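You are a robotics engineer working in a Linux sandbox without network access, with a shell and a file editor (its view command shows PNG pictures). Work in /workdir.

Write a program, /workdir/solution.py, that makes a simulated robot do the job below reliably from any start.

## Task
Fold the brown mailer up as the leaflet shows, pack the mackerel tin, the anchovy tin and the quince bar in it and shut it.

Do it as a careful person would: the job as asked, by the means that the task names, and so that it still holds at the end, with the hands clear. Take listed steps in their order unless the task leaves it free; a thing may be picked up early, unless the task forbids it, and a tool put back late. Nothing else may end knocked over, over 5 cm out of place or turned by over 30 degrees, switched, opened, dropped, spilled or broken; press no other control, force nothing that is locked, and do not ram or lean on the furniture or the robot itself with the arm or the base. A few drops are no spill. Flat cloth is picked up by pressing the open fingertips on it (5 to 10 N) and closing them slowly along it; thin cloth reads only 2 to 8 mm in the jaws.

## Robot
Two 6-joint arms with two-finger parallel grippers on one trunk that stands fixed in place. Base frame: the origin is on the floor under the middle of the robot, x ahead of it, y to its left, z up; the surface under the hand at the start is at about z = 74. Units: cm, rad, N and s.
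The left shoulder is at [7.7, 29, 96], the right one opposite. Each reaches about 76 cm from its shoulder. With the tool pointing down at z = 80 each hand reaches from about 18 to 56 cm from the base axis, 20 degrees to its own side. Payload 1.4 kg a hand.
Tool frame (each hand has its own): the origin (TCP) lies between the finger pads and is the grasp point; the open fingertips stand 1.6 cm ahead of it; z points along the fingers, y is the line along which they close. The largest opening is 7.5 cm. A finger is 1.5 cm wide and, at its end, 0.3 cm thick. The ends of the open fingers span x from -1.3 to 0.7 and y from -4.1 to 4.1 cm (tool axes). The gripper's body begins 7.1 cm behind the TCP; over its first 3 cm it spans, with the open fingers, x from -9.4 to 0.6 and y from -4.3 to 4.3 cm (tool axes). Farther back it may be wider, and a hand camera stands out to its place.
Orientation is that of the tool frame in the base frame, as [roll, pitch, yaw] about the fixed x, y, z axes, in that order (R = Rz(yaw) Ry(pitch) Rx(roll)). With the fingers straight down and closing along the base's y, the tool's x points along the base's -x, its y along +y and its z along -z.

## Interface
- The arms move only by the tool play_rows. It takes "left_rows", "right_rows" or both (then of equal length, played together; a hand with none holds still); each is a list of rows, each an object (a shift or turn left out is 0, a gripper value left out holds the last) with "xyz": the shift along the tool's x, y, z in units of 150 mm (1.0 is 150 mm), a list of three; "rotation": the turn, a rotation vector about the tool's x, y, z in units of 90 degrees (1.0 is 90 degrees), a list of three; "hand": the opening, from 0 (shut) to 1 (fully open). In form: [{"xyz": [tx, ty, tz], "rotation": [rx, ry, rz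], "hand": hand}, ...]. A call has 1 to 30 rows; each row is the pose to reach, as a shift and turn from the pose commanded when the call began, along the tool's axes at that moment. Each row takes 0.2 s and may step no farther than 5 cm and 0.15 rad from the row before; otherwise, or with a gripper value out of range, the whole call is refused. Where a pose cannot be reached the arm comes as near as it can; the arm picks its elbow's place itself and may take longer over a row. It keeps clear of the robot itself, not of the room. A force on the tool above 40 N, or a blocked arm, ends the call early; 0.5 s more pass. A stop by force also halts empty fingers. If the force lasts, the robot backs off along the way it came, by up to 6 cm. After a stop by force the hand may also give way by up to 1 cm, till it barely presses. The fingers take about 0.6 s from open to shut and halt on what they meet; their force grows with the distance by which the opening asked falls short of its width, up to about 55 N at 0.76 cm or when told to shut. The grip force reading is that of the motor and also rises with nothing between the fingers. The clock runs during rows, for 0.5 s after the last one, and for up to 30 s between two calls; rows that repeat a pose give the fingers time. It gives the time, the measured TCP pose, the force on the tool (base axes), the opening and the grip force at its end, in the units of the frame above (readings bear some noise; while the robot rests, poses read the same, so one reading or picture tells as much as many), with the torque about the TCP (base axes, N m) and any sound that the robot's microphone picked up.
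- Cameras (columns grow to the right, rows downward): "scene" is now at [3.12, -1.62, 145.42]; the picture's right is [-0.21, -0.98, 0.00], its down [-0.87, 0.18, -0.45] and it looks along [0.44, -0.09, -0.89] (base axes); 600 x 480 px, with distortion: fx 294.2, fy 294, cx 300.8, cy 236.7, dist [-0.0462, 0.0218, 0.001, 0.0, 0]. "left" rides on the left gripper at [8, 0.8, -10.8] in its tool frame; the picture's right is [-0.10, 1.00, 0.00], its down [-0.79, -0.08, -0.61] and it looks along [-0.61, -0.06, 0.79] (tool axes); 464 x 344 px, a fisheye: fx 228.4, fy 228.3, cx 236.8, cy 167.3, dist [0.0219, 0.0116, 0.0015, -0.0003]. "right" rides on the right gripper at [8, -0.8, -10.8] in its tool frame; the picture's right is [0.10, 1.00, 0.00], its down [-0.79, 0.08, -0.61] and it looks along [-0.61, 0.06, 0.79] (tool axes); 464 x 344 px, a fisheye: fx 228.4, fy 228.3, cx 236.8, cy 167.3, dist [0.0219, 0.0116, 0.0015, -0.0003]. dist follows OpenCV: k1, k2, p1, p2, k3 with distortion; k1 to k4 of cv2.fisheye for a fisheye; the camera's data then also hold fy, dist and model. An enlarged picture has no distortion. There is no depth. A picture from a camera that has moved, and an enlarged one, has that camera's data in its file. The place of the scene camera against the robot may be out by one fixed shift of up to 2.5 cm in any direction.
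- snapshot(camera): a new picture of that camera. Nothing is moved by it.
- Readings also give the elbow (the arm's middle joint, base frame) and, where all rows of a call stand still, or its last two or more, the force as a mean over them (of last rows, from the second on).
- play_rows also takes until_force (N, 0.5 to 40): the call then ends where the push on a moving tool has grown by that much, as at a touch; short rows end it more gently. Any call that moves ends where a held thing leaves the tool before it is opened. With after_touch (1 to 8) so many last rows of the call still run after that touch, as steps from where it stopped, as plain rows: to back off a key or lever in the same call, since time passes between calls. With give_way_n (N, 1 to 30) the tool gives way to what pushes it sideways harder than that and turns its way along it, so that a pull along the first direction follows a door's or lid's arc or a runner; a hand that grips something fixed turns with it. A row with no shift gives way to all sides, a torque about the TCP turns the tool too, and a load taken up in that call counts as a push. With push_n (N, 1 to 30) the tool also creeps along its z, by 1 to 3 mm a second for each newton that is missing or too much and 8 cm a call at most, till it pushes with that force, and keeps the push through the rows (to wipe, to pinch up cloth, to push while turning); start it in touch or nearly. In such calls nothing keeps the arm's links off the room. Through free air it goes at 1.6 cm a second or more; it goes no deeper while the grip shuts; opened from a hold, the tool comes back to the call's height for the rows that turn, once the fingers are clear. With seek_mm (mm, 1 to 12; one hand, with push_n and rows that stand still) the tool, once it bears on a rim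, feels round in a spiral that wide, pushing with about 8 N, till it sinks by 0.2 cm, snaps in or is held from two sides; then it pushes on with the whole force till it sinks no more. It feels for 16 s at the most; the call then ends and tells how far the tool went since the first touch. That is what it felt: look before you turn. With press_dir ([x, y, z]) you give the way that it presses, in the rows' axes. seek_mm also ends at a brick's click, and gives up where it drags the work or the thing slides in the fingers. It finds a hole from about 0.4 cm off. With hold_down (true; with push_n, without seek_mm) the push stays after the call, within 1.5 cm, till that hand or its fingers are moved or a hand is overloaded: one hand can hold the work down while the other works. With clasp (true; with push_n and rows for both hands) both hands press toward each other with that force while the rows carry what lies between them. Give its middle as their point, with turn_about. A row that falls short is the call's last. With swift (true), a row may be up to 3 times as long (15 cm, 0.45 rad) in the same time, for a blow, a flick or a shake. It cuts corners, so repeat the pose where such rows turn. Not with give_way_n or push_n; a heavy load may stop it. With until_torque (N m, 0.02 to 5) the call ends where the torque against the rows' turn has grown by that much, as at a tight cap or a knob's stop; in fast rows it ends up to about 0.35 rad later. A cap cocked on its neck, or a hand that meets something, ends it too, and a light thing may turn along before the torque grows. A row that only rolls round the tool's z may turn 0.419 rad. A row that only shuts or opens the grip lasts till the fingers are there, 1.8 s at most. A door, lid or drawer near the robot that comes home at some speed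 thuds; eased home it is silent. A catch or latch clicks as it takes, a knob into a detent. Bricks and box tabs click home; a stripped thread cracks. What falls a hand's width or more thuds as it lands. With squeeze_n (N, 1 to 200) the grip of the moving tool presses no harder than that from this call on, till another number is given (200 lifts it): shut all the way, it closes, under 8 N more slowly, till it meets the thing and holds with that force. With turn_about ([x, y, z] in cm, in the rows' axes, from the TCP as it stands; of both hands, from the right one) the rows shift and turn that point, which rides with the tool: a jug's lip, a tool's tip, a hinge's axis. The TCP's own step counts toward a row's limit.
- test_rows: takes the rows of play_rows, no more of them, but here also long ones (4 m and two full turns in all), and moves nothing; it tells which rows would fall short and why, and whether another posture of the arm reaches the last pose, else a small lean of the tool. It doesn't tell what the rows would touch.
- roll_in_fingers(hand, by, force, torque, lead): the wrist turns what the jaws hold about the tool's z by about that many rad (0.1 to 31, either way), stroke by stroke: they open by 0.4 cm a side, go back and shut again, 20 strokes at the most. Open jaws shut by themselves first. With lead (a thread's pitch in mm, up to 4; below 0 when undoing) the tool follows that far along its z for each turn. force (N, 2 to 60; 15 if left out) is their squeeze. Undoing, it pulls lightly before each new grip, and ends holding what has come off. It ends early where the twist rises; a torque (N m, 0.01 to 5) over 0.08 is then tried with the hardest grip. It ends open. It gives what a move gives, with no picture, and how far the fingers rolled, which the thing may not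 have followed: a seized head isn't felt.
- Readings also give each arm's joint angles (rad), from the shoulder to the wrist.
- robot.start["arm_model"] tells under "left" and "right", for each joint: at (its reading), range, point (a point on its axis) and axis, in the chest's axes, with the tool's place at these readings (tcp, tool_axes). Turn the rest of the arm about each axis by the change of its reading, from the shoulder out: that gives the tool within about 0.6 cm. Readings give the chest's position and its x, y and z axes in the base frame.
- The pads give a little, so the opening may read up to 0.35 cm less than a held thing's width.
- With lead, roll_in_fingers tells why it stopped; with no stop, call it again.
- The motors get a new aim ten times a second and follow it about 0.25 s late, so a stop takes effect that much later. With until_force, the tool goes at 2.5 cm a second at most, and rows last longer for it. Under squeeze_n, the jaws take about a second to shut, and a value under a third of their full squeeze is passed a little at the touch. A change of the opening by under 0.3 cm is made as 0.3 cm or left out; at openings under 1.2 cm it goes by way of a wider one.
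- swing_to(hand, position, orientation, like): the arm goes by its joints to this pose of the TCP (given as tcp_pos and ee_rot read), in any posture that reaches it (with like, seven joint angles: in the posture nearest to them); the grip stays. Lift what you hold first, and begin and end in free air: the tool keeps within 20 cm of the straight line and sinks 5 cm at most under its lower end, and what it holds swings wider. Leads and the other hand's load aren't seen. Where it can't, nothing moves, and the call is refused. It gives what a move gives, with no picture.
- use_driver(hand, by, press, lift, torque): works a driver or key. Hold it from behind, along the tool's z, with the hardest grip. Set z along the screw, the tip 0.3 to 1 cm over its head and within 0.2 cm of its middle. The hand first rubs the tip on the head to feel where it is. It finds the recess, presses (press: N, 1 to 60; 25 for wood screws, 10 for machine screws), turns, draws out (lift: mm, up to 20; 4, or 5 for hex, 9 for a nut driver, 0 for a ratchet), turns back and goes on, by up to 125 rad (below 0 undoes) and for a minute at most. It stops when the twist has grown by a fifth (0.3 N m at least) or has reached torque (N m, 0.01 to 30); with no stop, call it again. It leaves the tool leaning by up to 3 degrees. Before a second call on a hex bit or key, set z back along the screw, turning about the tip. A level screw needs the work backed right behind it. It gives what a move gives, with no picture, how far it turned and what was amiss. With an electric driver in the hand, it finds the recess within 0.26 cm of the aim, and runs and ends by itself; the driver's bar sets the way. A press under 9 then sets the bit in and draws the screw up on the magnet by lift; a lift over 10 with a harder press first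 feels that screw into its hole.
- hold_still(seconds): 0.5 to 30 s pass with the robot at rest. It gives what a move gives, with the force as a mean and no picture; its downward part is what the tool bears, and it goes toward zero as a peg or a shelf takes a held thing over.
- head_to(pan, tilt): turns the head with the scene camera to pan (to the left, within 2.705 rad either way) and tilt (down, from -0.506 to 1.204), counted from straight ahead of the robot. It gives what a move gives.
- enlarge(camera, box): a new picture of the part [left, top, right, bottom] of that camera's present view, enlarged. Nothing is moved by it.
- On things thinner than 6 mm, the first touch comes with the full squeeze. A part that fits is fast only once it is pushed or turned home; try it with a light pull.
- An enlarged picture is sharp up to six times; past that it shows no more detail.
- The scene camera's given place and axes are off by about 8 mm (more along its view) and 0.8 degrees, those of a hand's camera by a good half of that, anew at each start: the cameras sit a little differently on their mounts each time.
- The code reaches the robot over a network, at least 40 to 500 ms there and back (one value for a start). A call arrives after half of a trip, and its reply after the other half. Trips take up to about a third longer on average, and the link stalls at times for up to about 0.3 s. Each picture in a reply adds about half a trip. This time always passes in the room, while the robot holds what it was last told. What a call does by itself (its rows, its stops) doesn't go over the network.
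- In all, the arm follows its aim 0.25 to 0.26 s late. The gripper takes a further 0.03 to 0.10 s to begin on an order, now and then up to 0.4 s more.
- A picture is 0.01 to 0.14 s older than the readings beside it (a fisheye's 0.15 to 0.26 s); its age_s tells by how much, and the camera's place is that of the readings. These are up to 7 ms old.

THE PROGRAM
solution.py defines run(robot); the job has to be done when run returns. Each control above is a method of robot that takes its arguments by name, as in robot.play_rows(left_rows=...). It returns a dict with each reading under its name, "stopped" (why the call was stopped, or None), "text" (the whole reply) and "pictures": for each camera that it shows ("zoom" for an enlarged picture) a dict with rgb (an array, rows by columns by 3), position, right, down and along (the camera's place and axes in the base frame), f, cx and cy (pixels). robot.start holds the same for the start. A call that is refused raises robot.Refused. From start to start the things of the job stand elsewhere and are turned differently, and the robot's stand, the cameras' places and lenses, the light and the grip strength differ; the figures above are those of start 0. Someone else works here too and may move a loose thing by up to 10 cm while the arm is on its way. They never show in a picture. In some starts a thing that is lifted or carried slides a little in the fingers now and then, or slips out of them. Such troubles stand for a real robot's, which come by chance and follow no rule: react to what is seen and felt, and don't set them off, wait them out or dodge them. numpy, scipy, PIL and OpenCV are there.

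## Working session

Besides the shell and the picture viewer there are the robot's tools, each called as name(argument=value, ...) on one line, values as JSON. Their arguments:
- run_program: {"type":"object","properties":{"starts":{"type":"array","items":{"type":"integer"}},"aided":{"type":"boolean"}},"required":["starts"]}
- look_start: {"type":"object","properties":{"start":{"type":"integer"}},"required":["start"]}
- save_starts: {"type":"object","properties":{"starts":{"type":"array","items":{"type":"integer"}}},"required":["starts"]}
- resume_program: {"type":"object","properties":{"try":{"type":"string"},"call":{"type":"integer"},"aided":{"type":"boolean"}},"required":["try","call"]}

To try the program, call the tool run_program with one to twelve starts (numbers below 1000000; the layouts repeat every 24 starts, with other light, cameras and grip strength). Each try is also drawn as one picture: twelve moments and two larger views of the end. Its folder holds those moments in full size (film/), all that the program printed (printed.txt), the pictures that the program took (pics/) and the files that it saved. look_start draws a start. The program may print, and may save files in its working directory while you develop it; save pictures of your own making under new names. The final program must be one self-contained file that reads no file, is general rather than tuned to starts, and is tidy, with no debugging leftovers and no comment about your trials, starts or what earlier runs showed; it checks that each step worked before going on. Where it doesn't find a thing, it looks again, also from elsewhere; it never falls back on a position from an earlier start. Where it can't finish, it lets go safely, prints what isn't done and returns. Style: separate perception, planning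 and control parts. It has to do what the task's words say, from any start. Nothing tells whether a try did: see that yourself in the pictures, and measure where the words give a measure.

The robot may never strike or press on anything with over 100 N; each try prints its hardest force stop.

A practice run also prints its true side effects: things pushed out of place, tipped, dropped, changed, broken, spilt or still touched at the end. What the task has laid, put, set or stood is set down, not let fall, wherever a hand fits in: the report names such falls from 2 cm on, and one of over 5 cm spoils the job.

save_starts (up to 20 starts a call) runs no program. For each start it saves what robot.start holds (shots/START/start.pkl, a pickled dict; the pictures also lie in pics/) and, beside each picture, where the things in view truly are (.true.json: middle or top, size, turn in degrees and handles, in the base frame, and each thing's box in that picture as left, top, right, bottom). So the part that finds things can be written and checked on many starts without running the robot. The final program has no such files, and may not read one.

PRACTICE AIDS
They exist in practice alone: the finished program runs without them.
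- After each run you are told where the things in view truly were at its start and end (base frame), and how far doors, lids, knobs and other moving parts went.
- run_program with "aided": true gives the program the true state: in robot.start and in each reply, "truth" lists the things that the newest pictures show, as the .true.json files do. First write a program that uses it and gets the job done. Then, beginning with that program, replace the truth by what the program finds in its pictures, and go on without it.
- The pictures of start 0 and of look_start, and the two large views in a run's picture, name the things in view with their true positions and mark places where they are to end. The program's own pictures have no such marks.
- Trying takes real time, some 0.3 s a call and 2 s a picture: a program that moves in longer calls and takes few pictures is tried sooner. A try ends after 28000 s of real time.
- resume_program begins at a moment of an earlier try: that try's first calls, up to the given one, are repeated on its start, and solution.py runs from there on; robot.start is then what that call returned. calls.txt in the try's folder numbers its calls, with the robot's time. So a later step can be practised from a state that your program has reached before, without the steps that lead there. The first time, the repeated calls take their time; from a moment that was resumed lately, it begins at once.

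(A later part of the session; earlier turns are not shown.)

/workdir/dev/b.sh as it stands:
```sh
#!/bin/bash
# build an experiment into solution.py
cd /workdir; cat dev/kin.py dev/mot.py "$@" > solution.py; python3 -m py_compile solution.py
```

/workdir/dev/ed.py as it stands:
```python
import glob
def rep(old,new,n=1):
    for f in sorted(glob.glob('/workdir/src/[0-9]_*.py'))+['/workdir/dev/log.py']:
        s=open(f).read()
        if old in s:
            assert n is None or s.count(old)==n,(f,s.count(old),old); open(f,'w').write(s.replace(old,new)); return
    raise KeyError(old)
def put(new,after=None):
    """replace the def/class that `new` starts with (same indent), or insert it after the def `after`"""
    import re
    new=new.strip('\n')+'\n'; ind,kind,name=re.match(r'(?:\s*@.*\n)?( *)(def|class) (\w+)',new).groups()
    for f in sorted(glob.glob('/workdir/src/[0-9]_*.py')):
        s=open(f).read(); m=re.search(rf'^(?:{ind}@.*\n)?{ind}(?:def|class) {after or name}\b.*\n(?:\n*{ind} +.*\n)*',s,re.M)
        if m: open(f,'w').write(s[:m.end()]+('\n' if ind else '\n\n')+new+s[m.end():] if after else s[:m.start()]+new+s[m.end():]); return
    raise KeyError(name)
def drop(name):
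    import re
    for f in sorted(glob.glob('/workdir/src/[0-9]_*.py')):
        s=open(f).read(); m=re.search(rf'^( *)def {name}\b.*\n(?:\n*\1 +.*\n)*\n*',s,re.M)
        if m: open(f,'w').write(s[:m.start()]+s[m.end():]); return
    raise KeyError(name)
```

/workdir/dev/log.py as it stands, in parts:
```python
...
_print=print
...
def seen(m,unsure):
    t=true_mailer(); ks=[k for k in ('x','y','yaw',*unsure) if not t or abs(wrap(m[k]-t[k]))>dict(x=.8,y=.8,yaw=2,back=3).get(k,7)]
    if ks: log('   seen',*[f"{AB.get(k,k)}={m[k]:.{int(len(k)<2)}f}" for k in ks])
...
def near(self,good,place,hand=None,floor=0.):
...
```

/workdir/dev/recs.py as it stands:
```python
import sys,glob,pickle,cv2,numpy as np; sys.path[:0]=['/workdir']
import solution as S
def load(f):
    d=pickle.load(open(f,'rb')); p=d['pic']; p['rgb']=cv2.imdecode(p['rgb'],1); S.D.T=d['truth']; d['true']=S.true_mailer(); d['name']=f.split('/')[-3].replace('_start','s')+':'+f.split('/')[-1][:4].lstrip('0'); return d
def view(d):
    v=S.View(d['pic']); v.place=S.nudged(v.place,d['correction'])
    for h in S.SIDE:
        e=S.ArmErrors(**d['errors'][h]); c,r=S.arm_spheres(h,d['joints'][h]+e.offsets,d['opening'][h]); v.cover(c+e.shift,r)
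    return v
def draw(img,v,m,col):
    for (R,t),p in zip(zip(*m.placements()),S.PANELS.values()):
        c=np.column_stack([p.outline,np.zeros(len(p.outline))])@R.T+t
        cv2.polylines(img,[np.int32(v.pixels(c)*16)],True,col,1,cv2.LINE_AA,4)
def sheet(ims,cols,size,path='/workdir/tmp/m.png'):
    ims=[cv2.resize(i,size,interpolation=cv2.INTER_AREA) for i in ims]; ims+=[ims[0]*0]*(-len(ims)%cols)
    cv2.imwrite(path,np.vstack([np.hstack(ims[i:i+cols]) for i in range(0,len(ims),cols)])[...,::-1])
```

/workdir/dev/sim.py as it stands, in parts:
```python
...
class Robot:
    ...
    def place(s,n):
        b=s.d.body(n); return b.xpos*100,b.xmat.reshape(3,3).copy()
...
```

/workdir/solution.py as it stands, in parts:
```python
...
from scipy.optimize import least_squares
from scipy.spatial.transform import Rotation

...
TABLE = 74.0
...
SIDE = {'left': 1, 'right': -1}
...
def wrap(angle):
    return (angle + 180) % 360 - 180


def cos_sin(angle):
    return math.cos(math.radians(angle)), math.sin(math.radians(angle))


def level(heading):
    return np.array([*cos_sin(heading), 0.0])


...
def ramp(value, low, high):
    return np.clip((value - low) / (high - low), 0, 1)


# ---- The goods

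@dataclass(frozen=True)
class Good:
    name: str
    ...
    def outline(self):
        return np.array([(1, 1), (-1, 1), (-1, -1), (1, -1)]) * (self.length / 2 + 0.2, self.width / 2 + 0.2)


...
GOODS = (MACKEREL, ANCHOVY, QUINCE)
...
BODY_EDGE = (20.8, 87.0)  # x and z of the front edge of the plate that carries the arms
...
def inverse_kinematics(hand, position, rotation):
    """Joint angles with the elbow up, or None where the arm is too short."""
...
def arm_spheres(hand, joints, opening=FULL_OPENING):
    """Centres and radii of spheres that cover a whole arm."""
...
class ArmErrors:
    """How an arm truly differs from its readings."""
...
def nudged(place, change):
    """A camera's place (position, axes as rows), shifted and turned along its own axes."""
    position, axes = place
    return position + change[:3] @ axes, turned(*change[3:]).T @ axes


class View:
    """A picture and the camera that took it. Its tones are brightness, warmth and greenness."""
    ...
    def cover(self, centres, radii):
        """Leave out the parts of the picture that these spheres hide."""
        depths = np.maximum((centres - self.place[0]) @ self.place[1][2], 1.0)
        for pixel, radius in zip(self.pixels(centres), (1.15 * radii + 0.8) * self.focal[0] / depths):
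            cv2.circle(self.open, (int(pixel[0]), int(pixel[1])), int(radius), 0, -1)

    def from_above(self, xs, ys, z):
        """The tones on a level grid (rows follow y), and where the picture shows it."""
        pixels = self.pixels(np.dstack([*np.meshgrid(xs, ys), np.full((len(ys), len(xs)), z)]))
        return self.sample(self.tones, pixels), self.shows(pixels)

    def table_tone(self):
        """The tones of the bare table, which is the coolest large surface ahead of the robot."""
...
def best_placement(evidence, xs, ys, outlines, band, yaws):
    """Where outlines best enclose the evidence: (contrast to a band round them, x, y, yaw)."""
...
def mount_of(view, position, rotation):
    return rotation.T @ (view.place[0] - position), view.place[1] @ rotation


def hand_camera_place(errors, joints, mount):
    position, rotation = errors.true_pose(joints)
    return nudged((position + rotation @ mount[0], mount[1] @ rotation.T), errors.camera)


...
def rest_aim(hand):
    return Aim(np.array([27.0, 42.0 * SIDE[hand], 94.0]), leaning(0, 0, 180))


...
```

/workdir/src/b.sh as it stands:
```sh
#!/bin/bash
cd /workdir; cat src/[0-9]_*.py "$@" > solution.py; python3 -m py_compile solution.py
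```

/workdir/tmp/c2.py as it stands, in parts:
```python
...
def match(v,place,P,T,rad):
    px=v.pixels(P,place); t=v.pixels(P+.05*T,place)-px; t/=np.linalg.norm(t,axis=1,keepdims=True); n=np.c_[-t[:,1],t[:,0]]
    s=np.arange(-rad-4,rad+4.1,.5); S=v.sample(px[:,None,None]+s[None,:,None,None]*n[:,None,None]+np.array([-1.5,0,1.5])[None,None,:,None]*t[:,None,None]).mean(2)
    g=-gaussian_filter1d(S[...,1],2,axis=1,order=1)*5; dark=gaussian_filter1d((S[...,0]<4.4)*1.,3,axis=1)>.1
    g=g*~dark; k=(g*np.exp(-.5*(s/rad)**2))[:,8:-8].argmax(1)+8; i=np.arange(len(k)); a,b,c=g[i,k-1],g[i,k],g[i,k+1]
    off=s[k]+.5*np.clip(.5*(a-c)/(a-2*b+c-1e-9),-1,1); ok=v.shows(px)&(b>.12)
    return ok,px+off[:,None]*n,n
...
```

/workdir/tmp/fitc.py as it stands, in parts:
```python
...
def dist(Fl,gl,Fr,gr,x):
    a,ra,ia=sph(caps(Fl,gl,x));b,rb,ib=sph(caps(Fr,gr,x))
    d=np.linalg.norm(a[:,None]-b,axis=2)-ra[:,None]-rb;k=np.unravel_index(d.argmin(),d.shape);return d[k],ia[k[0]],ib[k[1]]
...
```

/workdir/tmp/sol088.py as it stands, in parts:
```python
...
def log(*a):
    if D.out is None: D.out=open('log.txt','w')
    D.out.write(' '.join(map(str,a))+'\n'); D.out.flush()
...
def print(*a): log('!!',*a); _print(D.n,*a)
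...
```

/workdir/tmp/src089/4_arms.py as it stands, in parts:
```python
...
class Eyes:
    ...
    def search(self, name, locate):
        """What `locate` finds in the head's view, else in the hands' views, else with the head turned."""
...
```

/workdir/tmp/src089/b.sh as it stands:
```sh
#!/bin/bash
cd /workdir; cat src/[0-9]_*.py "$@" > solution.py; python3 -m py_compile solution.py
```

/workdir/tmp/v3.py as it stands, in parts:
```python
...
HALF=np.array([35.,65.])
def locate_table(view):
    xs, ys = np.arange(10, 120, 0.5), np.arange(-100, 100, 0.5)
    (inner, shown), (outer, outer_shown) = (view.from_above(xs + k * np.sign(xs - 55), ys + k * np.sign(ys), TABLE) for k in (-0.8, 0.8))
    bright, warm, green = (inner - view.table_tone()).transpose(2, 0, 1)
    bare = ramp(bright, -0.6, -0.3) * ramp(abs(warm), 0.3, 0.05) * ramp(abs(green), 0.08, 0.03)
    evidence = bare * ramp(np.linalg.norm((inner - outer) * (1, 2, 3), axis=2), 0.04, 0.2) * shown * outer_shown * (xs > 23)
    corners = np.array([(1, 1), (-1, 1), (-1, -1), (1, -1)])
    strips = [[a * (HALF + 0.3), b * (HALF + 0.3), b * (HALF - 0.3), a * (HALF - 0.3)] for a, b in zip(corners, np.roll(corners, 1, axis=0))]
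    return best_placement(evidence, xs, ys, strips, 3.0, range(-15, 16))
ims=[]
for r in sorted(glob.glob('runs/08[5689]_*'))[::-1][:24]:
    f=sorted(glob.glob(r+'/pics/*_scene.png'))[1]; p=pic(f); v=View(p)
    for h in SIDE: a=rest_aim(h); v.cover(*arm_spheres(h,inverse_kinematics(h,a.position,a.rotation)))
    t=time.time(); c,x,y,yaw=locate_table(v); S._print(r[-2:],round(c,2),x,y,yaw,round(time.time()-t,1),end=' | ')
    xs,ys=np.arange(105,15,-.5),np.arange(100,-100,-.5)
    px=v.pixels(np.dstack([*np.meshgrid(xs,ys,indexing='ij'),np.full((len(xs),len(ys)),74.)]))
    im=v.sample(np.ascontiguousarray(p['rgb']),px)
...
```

View /workdir/tmp/m.png

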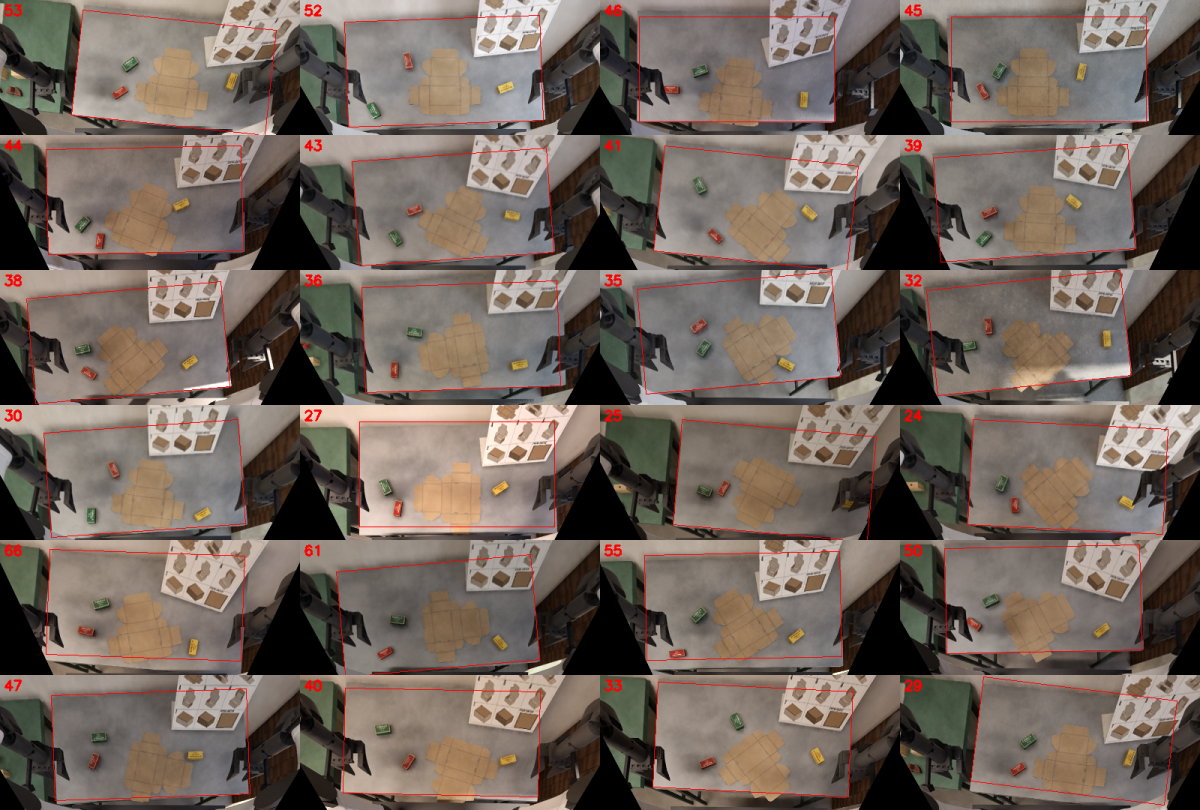

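```bash
cd /workdir && python3 - <<'E'
import glob,re
for f in sorted(glob.glob('runs/08[5689]_*/log.txt')):
    out=[]
    for l in open(f):
        if re.match(r'\d+ (carry|into_box)',l):
            g=re.search(r'([maq]):[-\d.]+,[-\d.]+,([-\d.]+),-?\d+( t[\d.]+)?',l); h=re.search(r'\|[lr] [-\d.]+,[-\d.]+,([-\d.]+)',l)
            if g and h:
                d=float(g[2])-float(h[1])
                if d<-0.3 or (g[3] and float(g[3][2:])>7): out.append(f'{l.split()[0]}{l.split()[1][:1]}{l.split()[1][-1]}:{g[1]}{d:.1f}{g[3] or ""}')
    if out: print(f[5:16],*out[:9])
E
dev/lg 089_start35 325 350 | head -14
```

```text
085_start33 74c1:a-0.9
086_start61 362i0:q-0.5 363i1:q-0.5
089_start35 370c1:q-0.9 372i0:m-7.2 373i1:m-6.4 374i2:m-5.4 375i3:q-5.8
089_start46 175c0:m-0.3
   good a left err 0.1,0.1,-6.0
327 straddle0 |l -38.5,16.3,0.6 d-0.0,-0.6,-1.0
   good a left err -0.4,0.5,-6.0
331 grasp2 a:64.0,36.0,1.1,122 |l -38.8,17.1,0.6 w4.58
332 carry0 a:63.6,35.9,2.4,122 |l -38.8,16.7,1.9 w4.58
333 carry1 a:50.2,41.4,2.0,-166 |l -42.6,2.6,1.4 d0.4,-0.5,-0.9 w4.58
334 set_down0 a:50.2,41.4,0.9,-165 |l -42.6,2.5,0.1 d0.4,-0.6,-0.2 w4.58
335 set_down1 |l -42.7,2.8,2.7 d0.3,-0.3,-0.7 w5.47
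337 rest0 |l -39.9,-20.7,19.4 d0.2,0.0,-0.6 w5.47
   good a None None
341 approach0 |l -40.2,-2.0,9.8 d0.1,-0.5,0.3
   good a left err 0.3,0.2,3.0
343 straddle0 |l -42.5,2.9,2.2 d0.1,0.3,0.6
   good a left err 0.4,0.6,7.0
```

```bash
cd /workdir && dev/lg 089_start35 364 376 | head -14; dev/lg 085_start33 72 76;  dev/lg 086_start61 356 365
```

```text
   good q right err -0.0,-0.4,-3.0
369 carry0 q:43.8,-38.3,2.0,-13 |r 37.8,5.4,1.6 d-0.1,-0.9,-0.8 w4.48
370 carry1 q:40.0,-18.0,1.3,-7 |r 17.8,-0.7,2.2 w4.38
372 into_box0 box 45.0,14.6,-97 m:45.2,18.4,1.3,172 a:44.7,11.7,1.2,172 q:43.1,2.2,7.4,-7 |r 12.3,-0.6,8.5 d0.8,-0.1,0.1 w4.38
373 into_box1 box 45.7,15.8,-96 m:45.8,19.5,1.3,173 a:45.5,12.9,1.2,173 q:44.1,3.4,7.0,-6 t9 |r 12.5,-0.4,7.7 d-0.3,0.4,2.3 w4.42
374 into_box2 box 46.5,16.8,-95 m:46.5,20.4,1.3,174 a:46.3,13.7,1.2,174 q:45.1,4.2,6.6,-5 t20 |r 12.7,-0.4,6.7 d-1.1,0.9,4.1 w4.67
375 into_box3 box 46.7,17.2,-95 q:45.0,4.5,0.9,-5 |r 14.1,-1.2,6.7 d-0.1,0.3,1.1 w5.25
376 into_box4 |r 14.5,-2.5,11.6 d0.3,0.3,-0.8 w5.25
73 carry0 a:45.9,27.8,1.9,109 |l 25.3,-13.1,1.6 d0.5,0.5,-0.8 w4.56
74 carry1 a:48.2,41.7,1.5,-164 |l 35.5,-23.3,2.4 w4.54
75 set_down0 a:48.5,41.9,0.9,-164 |l 35.5,-23.7,1.6 d-0.2,0.1,1.2 w4.54
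76 set_down1 |l 35.7,-23.2,2.6 d-0.0,0.6,-0.7 w5.52
356 grasp0 |r 42.0,-2.7,0.3 d-0.2,-0.7,-0.1
359 carry0 |r 41.9,-2.7,1.6 d-0.3,-0.7,-0.7 w4.37
360 carry1 q:39.9,-17.0,2.0,0 |r 17.5,-0.8,2.2 w4.37
362 into_box0 q:40.2,2.7,7.5,0 |r -2.3,-0.3,8.0 d0.5,-0.2,-0.4 w4.37
363 into_box1 q:40.7,3.2,5.2,0 |r -2.7,0.2,5.7 w4.37
364 into_box2 q:40.9,3.3,3.2,0 |r -2.9,0.3,3.5 d-0.1,-0.5,0.9 w4.37
365 into_box3 |r -2.4,0.2,4.5 d0.4,-0.6,-1.1 w5.29
```

```bash
cd /workdir
cat > tmp/f2.py <<'E'
import glob,re,math,sys
for f in sorted(sum([glob.glob(f'runs/{a}/log.txt') for a in sys.argv[1:]],[])):
    st={'Ld':0,'Tk':0}; out=[]; n=0
    for l in open(f):
        if l[0].isdigit():
            for k,v in re.findall(r'(Ld|Tk)=(-?\d+)',l): st[k]=int(v)
        m=re.match(r'(\d+) (tuck_flap|press_lid_home)(\d+)',l)
        if m and m[2]=='press_lid_home':
            if out: print(f[5:16],' | '.join(out))
            out=[]
        elif m:
            h=re.search(r'\|l ([-\d.]+),([-\d.]+),([-\d.]+)',l); y,z=float(h[2]),float(h[3]); a=math.radians(st['Ld'])
            dy,dz=y-(6.4-12.44*math.sin(a)),z-(6.45+12.44*math.cos(a))
            out.append(f"L{st['Ld']} T{st['Tk']} r{math.hypot(dy,dz):.1f} a{math.degrees(math.atan2(-dy,dz))%360-st['Ld']:.0f}"+'+'*(int(m[1])-n-1))
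        if l[0].isdigit(): n=int(l.split()[0])
E
python3 tmp/f2.py '08[89]_*'; dev/lg 089_start39 395 415 130
```

```text
088_start24 L52 T37 r4.4 a30++ | L52 T60 r5.8 a59 | L52 T73 r5.9 a73 | L52 T86 r5.7 a85 | L52 T105 r5.5 a103 | L52 T121 r5.1 a118 | L73 T121 r3.9 a117
088_start25 L54 T24 r4.2 a22+ | L59 T43 r3.9 a36 | L59 T52 r3.6 a48 | L59 T67 r3.4 a62 | L59 T97 r3.2 a90 | L59 T122 r3.0 a118 | L74 T117 r3.3 a112
088_start27 L51 T38 r4.4 a32+ | L51 T65 r5.7 a63 | L51 T76 r5.8 a76 | L51 T88 r5.7 a86 | L51 T107 r5.5 a104 | L51 T124 r5.1 a120 | L72 T120 r4.2 a115
088_start30 L51 T41 r4.7 a36++ | L51 T64 r5.9 a62 | L51 T76 r6.0 a75 | L51 T87 r5.7 a86 | L51 T106 r5.4 a103 | L51 T123 r5.3 a119 | L72 T120 r4.0 a117
089_start36 L51 T38 r4.1 a35++ | L51 T63 r5.6 a64 | L51 T76 r5.6 a76 | L51 T89 r5.5 a89 | L51 T108 r5.5 a107 | L51 T124 r5.1 a122 | L73 T119 r4.0 a119
089_start39 L52 T24 r3.9 a26+++ | L58 T27 r2.1 a17++ | L58 T15 r0.7 a-26+ | L58 T12 r0.9 a216 | L58 T12 r2.1 a200 | L58 T17 r3.1 a200 | L76 T12 r4.0 a189
089_start39 L66 T-2 r6.0 a-5+ | L66 T-2 r5.5 a38 | L66 T-2 r5.6 a43 | L66 T-2 r5.8 a44 | L66 T-5 r5.1 a51 | L66 T-5 r4.2 a61 | L78 T-11 r4.6 a59
089_start43 L51 T33 r4.5 a34++ | L54 T55 r4.8 a52 | L54 T69 r4.8 a67 | L54 T82 r4.7 a81 | L54 T106 r4.6 a104 | L54 T121 r4.4 a118 | L73 T121 r3.8 a118
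089_start45 L51 T36 r4.1 a33++ | L51 T62 r5.6 a62 | L51 T75 r5.6 a75 | L51 T88 r5.5 a87 | L51 T110 r5.3 a106 | L51 T126 r5.0 a122 | L72 T120 r4.0 a114
089_start52 L52 T37 r4.1 a30++ | L52 T60 r5.3 a59 | L52 T72 r5.3 a72 | L52 T86 r5.2 a84 | L52 T107 r5.0 a103 | L52 T125 r4.5 a120 | L73 T120 r3.9 a116
396 crease_flap2 Tk=14 |l -1.7,-10.7,9.0 d-0.5,-1.0,-0.5
397 crease_flap3 Tk=19 |l -1.3,-10.0,8.6
398 crease_flap4 Tk=29 |l -0.8,-9.3,8.1 d0.4,0.0,0.5
400 crease_flap5 Tk=12 |l 0.0,-5.2,9.1 d1.3,3.5,2.5
402 crease_flap7 box 42.4,0.3,-83 Ld=52 |r 6.9,6.4,5.6 d0.7,-0.1,-0.9 w0.55 |l -1.1,-5.8,17.9
406 tuck_flap0 Tk=24 |l -1.0,-7.2,14.9 d0.3,0.4,0.6 |r 7.0,6.1,5.3 d0.7,-0.4,-1.1 w0.56
409 tuck_flap1 Ld=58 Tk=27 |l -1.0,-6.2,13.6 d0.3,1.3,0.7 |r 7.0,5.8,5.0 d0.7,-0.7,-1.5 w0.6
411 tuck_flap2 Tk=15 |l -0.6,-4.5,13.6 d0.7,2.6,1.7 |r 7.0,5.7,4.9 d0.7,-0.8,-1.5 w0.61
412 tuck_flap3 Tk=12 |l -0.6,-3.3,13.1 d0.7,3.3,2.1 |r 7.0,5.7,4.9 d0.7,-0.9,-1.5 w0.61
413 tuck_flap4 |l -0.9,-2.1,12.6 d0.4,3.7,2.2 |r 6.9,5.6,4.9 d0.6,-0.9,-1.5 w0.61
414 tuck_flap5 Tk=17 |l -1.3,-1.1,12.4 d-0.0,3.4,2.6 |r 6.9,5.6,5.0 d0.6,-1.0,-1.5 w0.6
415 tuck_flap6 box 42.1,0.4,-83 Ld=76 Tk=12 |l -1.3,-1.7,9.1 d-0.1,3.3,2.5 |r 6.8,6.0,5.1 d0.4,-0.8,-1.4 w0.59
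```

```bash
cd /workdir && sed -e 's/(tuck_flap|press_lid_home)/(crease_flap|tuck_flap)/; s/=="*.press_lid_home.:/=="tuck_flap":/' tmp/f2.py > tmp/f3.py && python3 tmp/f3.py '08[89]_*' | cut -d'|' -f2-7; dev/lg 089_start39 388 396 130; cat tmp/f1.py; sed -n 1,200p dev/sim.py | grep -n -i "crease\|plastic\|yield\|peak\|def " | cut -c1-220
```

```text
 L76 T0 r4.4 a0 | L76 T16 r5.1 a19 | L76 T27 r5.1 a30 | L76 T39 r5.1 a42 | L76 T52 r5.1 a54 | L76 T24 r4.6 a2 
 L76 T4 r4.6 a-0 | L76 T24 r5.7 a21 | L76 T26 r6.5 a33 | L76 T37 r6.5 a43 | L76 T47 r6.7 a52 | L76 T17 r5.8 a6 
 L75 T3 r3.9 a-0 | L75 T21 r4.8 a21 | L75 T38 r5.6 a37 | L75 T50 r5.5 a49 | L75 T65 r5.4 a64 | L75 T30 r4.1 a8 
 L76 T3 r4.3 a-3 | L76 T20 r5.1 a17 | L76 T34 r5.6 a31 | L76 T46 r5.4 a43 | L76 T61 r5.2 a58 | L76 T29 r4.5 a2 
 L76 T0 r4.2 a1 | L76 T18 r4.9 a18 | L76 T31 r5.4 a32 | L76 T42 r5.3 a44 | L76 T56 r5.3 a58 | L76 T26 r4.3 a3 
 L77 T0 r4.3 a-1 | L77 T14 r5.0 a16 | L77 T19 r4.3 a22 | L77 T29 r3.8 a31 | L77 T12 r0.5 a177+ | L77 T12 r4.2 a-3 
 L77 T4 r4.4 a2 | L77 T8 r4.3 a7 | L77 T8 r3.1 a10++++ | L77 T8 r0.3 a3++++ | L77 T8 r0.6 a198+ | L77 T8 r4.1 a-0 
 L77 T0 r4.4 a-2 | L77 T15 r5.0 a16 | L77 T26 r4.9 a27 | L77 T38 r4.8 a38 | L77 T52 r4.7 a52 | L77 T24 r4.6 a-4 
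 L76 T0 r4.0 a1 | L76 T15 r4.6 a17 | L76 T26 r4.6 a27 | L76 T42 r4.6 a43 | L76 T57 r4.6 a57 | L76 T26 r4.3 a1 
 L76 T0 r4.3 a-1 | L76 T16 r4.9 a18 | L76 T26 r4.7 a27 | L76 T39 r4.7 a40 | L76 T54 r4.7 a55 | L76 T25 r4.4 a2 
388 take_lid0 |r 6.7,5.7,13.9 d0.7,-0.3,-0.7 w0.55
389 take_lid1 |r 7.1,5.8,5.7 d0.8,-0.5,-0.8 w0.55
392 lower_lid1 Ld=77 |r 6.9,0.8,7.2 d0.5,0.2,-0.6 w0.53
396 crease_flap2 Tk=14 |l -1.7,-10.7,9.0 d-0.5,-1.0,-0.5
"""flap part of the closing over friction / stiffness / offsets"""
import sys,time,glob,pickle,io,copy,os; sys.path[:0]=['/workdir','/workdir/dev']
import sim,solution as S,numpy as np
from multiprocessing import Pool
D=S.D; S.go_local(); S._print=lambda *a:None
SEEDS=[9,16,2,7,8,11,23,5,4,1]
def one(i):
    rng=np.random.default_rng(i); seed=SEEDS[i%10]; D.noise=1.; D.rng=rng; D.out=open(f'/workdir/tmp/Lf{i}.txt','w'); D.ckdir='/tmp/ckx'; D.last={}
    job=S.resume(None,f'/workdir/tmp/ck{seed}/ckshut_the_lid.pkl'); r=job.arms.robot; mu=rng.uniform(.25,.8); st=rng.uniform(14,24); off=rng.normal(0,.25,3)-(0,0,.3)
    for n in('tip','mid'):
        for k in(1,-1): r.m.geom(f'left {n}{k}').friction[0]=mu
    r.len[r.N.index('flap')]=st; r.len[r.N.index('lid')]=st; job.arms.errors['left'].shift=job.arms.errors['left'].shift+off; r.worst=0; D.skip=None; job.unsure=()
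    try: job.shut_lid(0); e=''
    except S.Mishap as m: e=str(m)[:60]
    a=r.angles(); ok=a['lid']>85 and a['flap']>80
    return ok,f"{i} mu{mu:.2f} st{st:.0f} off{S.vs(off)} lid {a['lid']:.0f} flap {a['flap']:.0f} max {r.hi[r.N.index('flap')]:.0f} {e}"
if __name__=='__main__':
    R=Pool(2).map(one,eval(sys.argv[1]),1); print(sum(r[0] for r in R),'of',len(R),' max:',*[r[1].split('max ')[1].split()[0] for r in R]); [print(r[1]) for r in R if not r[0]]
9:def v(a,k=.01): return ' '.join(f'{x*k:.6g}' for x in np.ravel(a))
10:def layout(n):
18:def collision_outline(n):
28:def build(rng,mu):
30:    def mesh(name,pts): assets.append(f'<mesh name="{name}" vertex="{v(pts)}"/>'); return f'type="mesh" mesh="{name}" name="{name}"'
31:    def panel(n):
36:    def arm(h):
62:def hinge_len(n): return 20 if n in('front','back') else 18 if n in('lid','flap') else 5.8 if n.endswith('ear') else 11.7 if n.endswith('wing') else 13.1 if n.endswith('top') else 12.3 if n.endswith('inner') else 12.8
66:    def __init__(s,seed=0,pose=None,bent={},err=1.,items=None,latched=()):
87:    def creases(s):
96:    def force(s,h):
99:    def run(s,T,to={},g={}):
105:            s.creases(); mujoco.mj_step(s.m,d,10)
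113:    def angles(s): return dict(zip(s.N,np.degrees(s.d.qpos[s.qi])))
114:    def place(s,n):
116:    def reply(s,text='',stopped=None):
125:    def play_rows(s,squeeze_n=None,**k):
152:    def swing_to(s,hand,position,orientation,**k):
156:    def hold_still(s,seconds): s.run(seconds); return s.reply()
157:    def snapshot(s,**k): return s.reply()
159:    def touched(s,least=.3,now=False):
162:    def view(s,tag='',az=200,el=35,at=None,scale=9,size=(400,320)):
180:    def film(s,path='/workdir/tmp/m.png',cols=4):
```

```bash
cd /workdir && cat > tmp/e1.py <<'E'
from ed import *
rep("from scipy.spatial.transform","from scipy.spatial import KDTree\nfrom scipy.spatial.transform")
rep("""# ---- The goods

@dataclass(frozen=True)
class Good:""","""SQUARE = np.array([(1, 1), (-1, 1), (-1, -1), (1, -1)])


# ---- The table and the goods

@dataclass(frozen=True)
class TableTop:
    x: float
    y: float
    yaw: float
    HALF_SIZE = np.array([35.0, 65.0])

    def inset(self, xs, ys):
        \"\"\"How far points lie inside the left and right edges.\"\"\"
        c, s = cos_sin(self.yaw)
        return self.HALF_SIZE[1] - abs((ys - self.y) * c - (xs - self.x) * s)


@dataclass(frozen=True)
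class Good:""")
rep("np.array([(1, 1), (-1, 1), (-1, -1), (1, -1)]) * (self.length","SQUARE * (self.length")
rep("""# ---- The goods

def colour_evidence""",'''def locate_table(view):
    """Finds the table by its edges, which have its bare top on their inner side."""
    xs, ys = np.arange(10, 120, 0.5), np.arange(-100, 100, 0.5)
    (inner, shown), (outer, outer_shown) = (view.from_above(xs + k * np.sign(xs - 55), ys + k * np.sign(ys), TABLE)
                                            for k in (-0.8, 0.8))
    bright, warm, green = (inner - view.table_tone()).transpose(2, 0, 1)
    bare = ramp(bright, -0.6, -0.3) * ramp(abs(warm), 0.3, 0.05) * ramp(abs(green), 0.08, 0.03) * (xs > BODY_EDGE[0] + 2)
    steps = ramp(np.linalg.norm((inner - outer) * (1, 2, 3), axis=2), 0.04, 0.2) * shown * outer_shown
    small, large = SQUARE * (TableTop.HALF_SIZE - 0.3), SQUARE * (TableTop.HALF_SIZE + 0.3)
    strips = [[small[k], large[k], large[k - 1], small[k - 1]] for k in range(4)]
    return TableTop(*best_placement(bare * steps, xs, ys, strips, 3.0, range(-15, 16))[1:])


# ---- The goods

def colour_evidence''')
put('''
def locate_good(view, good, table, near=None, floor=0.0):
    """A good's x, y and yaw, on the whole table or near a point; None if the view does not show it."""
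    if near is None:
        xs, ys, yaws = np.arange(18, 92, 0.5), np.arange(-85, 85, 0.5), range(0, 180, 10)
    else:
        xs, ys, yaws = near[0] + np.arange(-17, 17, 0.15), near[1] + np.arange(-17, 17, 0.15), range(0, 180, 2)
    tones, shown = view.from_above(xs, ys, TABLE + floor + good.height / 2)
    evidence = np.where(shown, colour_evidence(tones - view.table_tone(), good.colour), 0.25)
    contrast, *pose = best_placement(evidence * (table.inset(xs, ys[:, None]) > 0), xs, ys, [good.outline], 1.5, yaws)
    return np.array(pose, float) if contrast > 0.4 else None
''')
E
./py tmp/e1.py && src/b.sh dev/log.py && cat > tmp/h4.py <<'E'
from recs import *
from solution import *
import json,collections
from multiprocessing import Pool
def pic(f):
    p=json.load(open(f[:-3]+'json')); p['rgb']=cv2.imread(f)[...,::-1]; return p
def one(r):
    out=[]; fs=sorted(glob.glob(r+'/rec/*_good.pkl')); d=load(fs[0])
    v=View(pic(sorted(glob.glob(r+'/pics/*_scene.png'))[1])); v.place=nudged(v.place,d['correction'])
    for h in SIDE: a=rest_aim(h); v.cover(*arm_spheres(h,inverse_kinematics(h,a.position,a.rotation)))
    table=locate_table(v); seen=collections.Counter()
    for g in GOODS:
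        p=locate_good(v,g,table); t=d['truth'].get(g.name)
        if t and (p is None or math.dist(p[:2],t['centre'][:2])>2): out.append(('wide',r[-2:],g.name[0],p,t['centre'][:2]))
    for f in fs:
        d=pickle.load(open(f,'rb')); g=[x for x in GOODS if x.name==d['good']][0]; h=d['hand']; t=d['truth'].get(g.name)
        key=(g,h,*np.round(np.array(d['near'][:2])/3)); seen[key]+=1
        if seen[key]>(2 if h else 1) or not t: continue
        d=load(f)
        if h: v=View(d['pic']); mount=mount_of(v,*d['read'][h]); v.place=hand_camera_place(ArmErrors(**d['errors'][h]),d['joints'][h],mount)
        else: v=view(d)
        try: p=locate_good(v,g,table,d['near'],d['floor'])
        except Mishap: p=None
        kind='zoom' if not h else 'low' if d['read'][h][0][2]<80 else 'high'
        if p is None:
            if math.dist(d['near'][:2],t['centre'][:2])<8: out.append(('miss',d['name'],g.name[0],kind,d['found']))
            continue
        u=level(t['yaw']); u*=np.sign(u[:2]@(np.array(t['centre'][:2])-v.place[0][:2])); e=p[:2]-t['centre'][:2]; e=[e@u[:2],e@(-u[1],u[0]),wrap(2*(p[2]-t['yaw']))/2]
        out.append(('err',d['name'],g.name[0],kind,np.array(e)))
    return out
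if __name__=='__main__':
    R=sum(Pool(2).map(one,sorted(glob.glob('runs/08[5689]_*')),1),[])
    for x in R:
        if x[0]!='err' or abs(x[4]/(1.4,1.4,11)).max()>1: S._print(*x)
    for k in ('zoom','high','low'):
        e=np.array([x[4] for x in R if x[0]=='err' and x[3]==k and abs(x[4][:2]).max()<3]); S._print(k,len(e),e.mean(0),e.std(0))
E
time ./py tmp/h4.py
```

```text
miss 088s24:344 q high None
wide 25 q None [39.9, -63.6]
miss 088s25:69 q zoom None
err 088s25:393 q high [ 1.42 -0.    0.  ]
err 088s30:69 q high [ 1.68 -0.59 -1.  ]
err 089s32:63 m zoom [-1.57 -0.28 -4.  ]
err 089s35:315 a low [2.83 0.13 2.  ]
miss 089s43:335 q low None
err 089s44:89 q high [ 1.41 -0.05  1.  ]
err 089s44:91 q low [ 2.11 -0.1   1.  ]
err 089s45:269 m high [1.47 0.73 0.  ]
err 089s45:271 m low [2.27 1.12 2.  ]
err 089s45:311 q high [1.44 0.2  2.  ]
err 089s46:91 m low [ 1.96  0.01 -1.  ]
err 089s52:71 a low [ -1.66  -0.7  -37.  ]
err 089s52:376 q low [ 1.57 -0.36  2.  ]
err 089s53:91 m low [ 1.41 -0.78  0.  ]
err 089s53:311 m high [0.46 1.48 4.  ]
err 089s53:328 m high [0.41 1.69 4.  ]
zoom 137 [-0.08 -0.09 -0.89] [0.38 0.4  2.29]
high 98 [0.24 0.12 0.58] [0.51 0.41 3.91]
low 46 [0.46 0.16 0.09] [0.78 0.47 6.51]
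real	0m43.706s
user	1m24.501s
sys	0m1.102s
```

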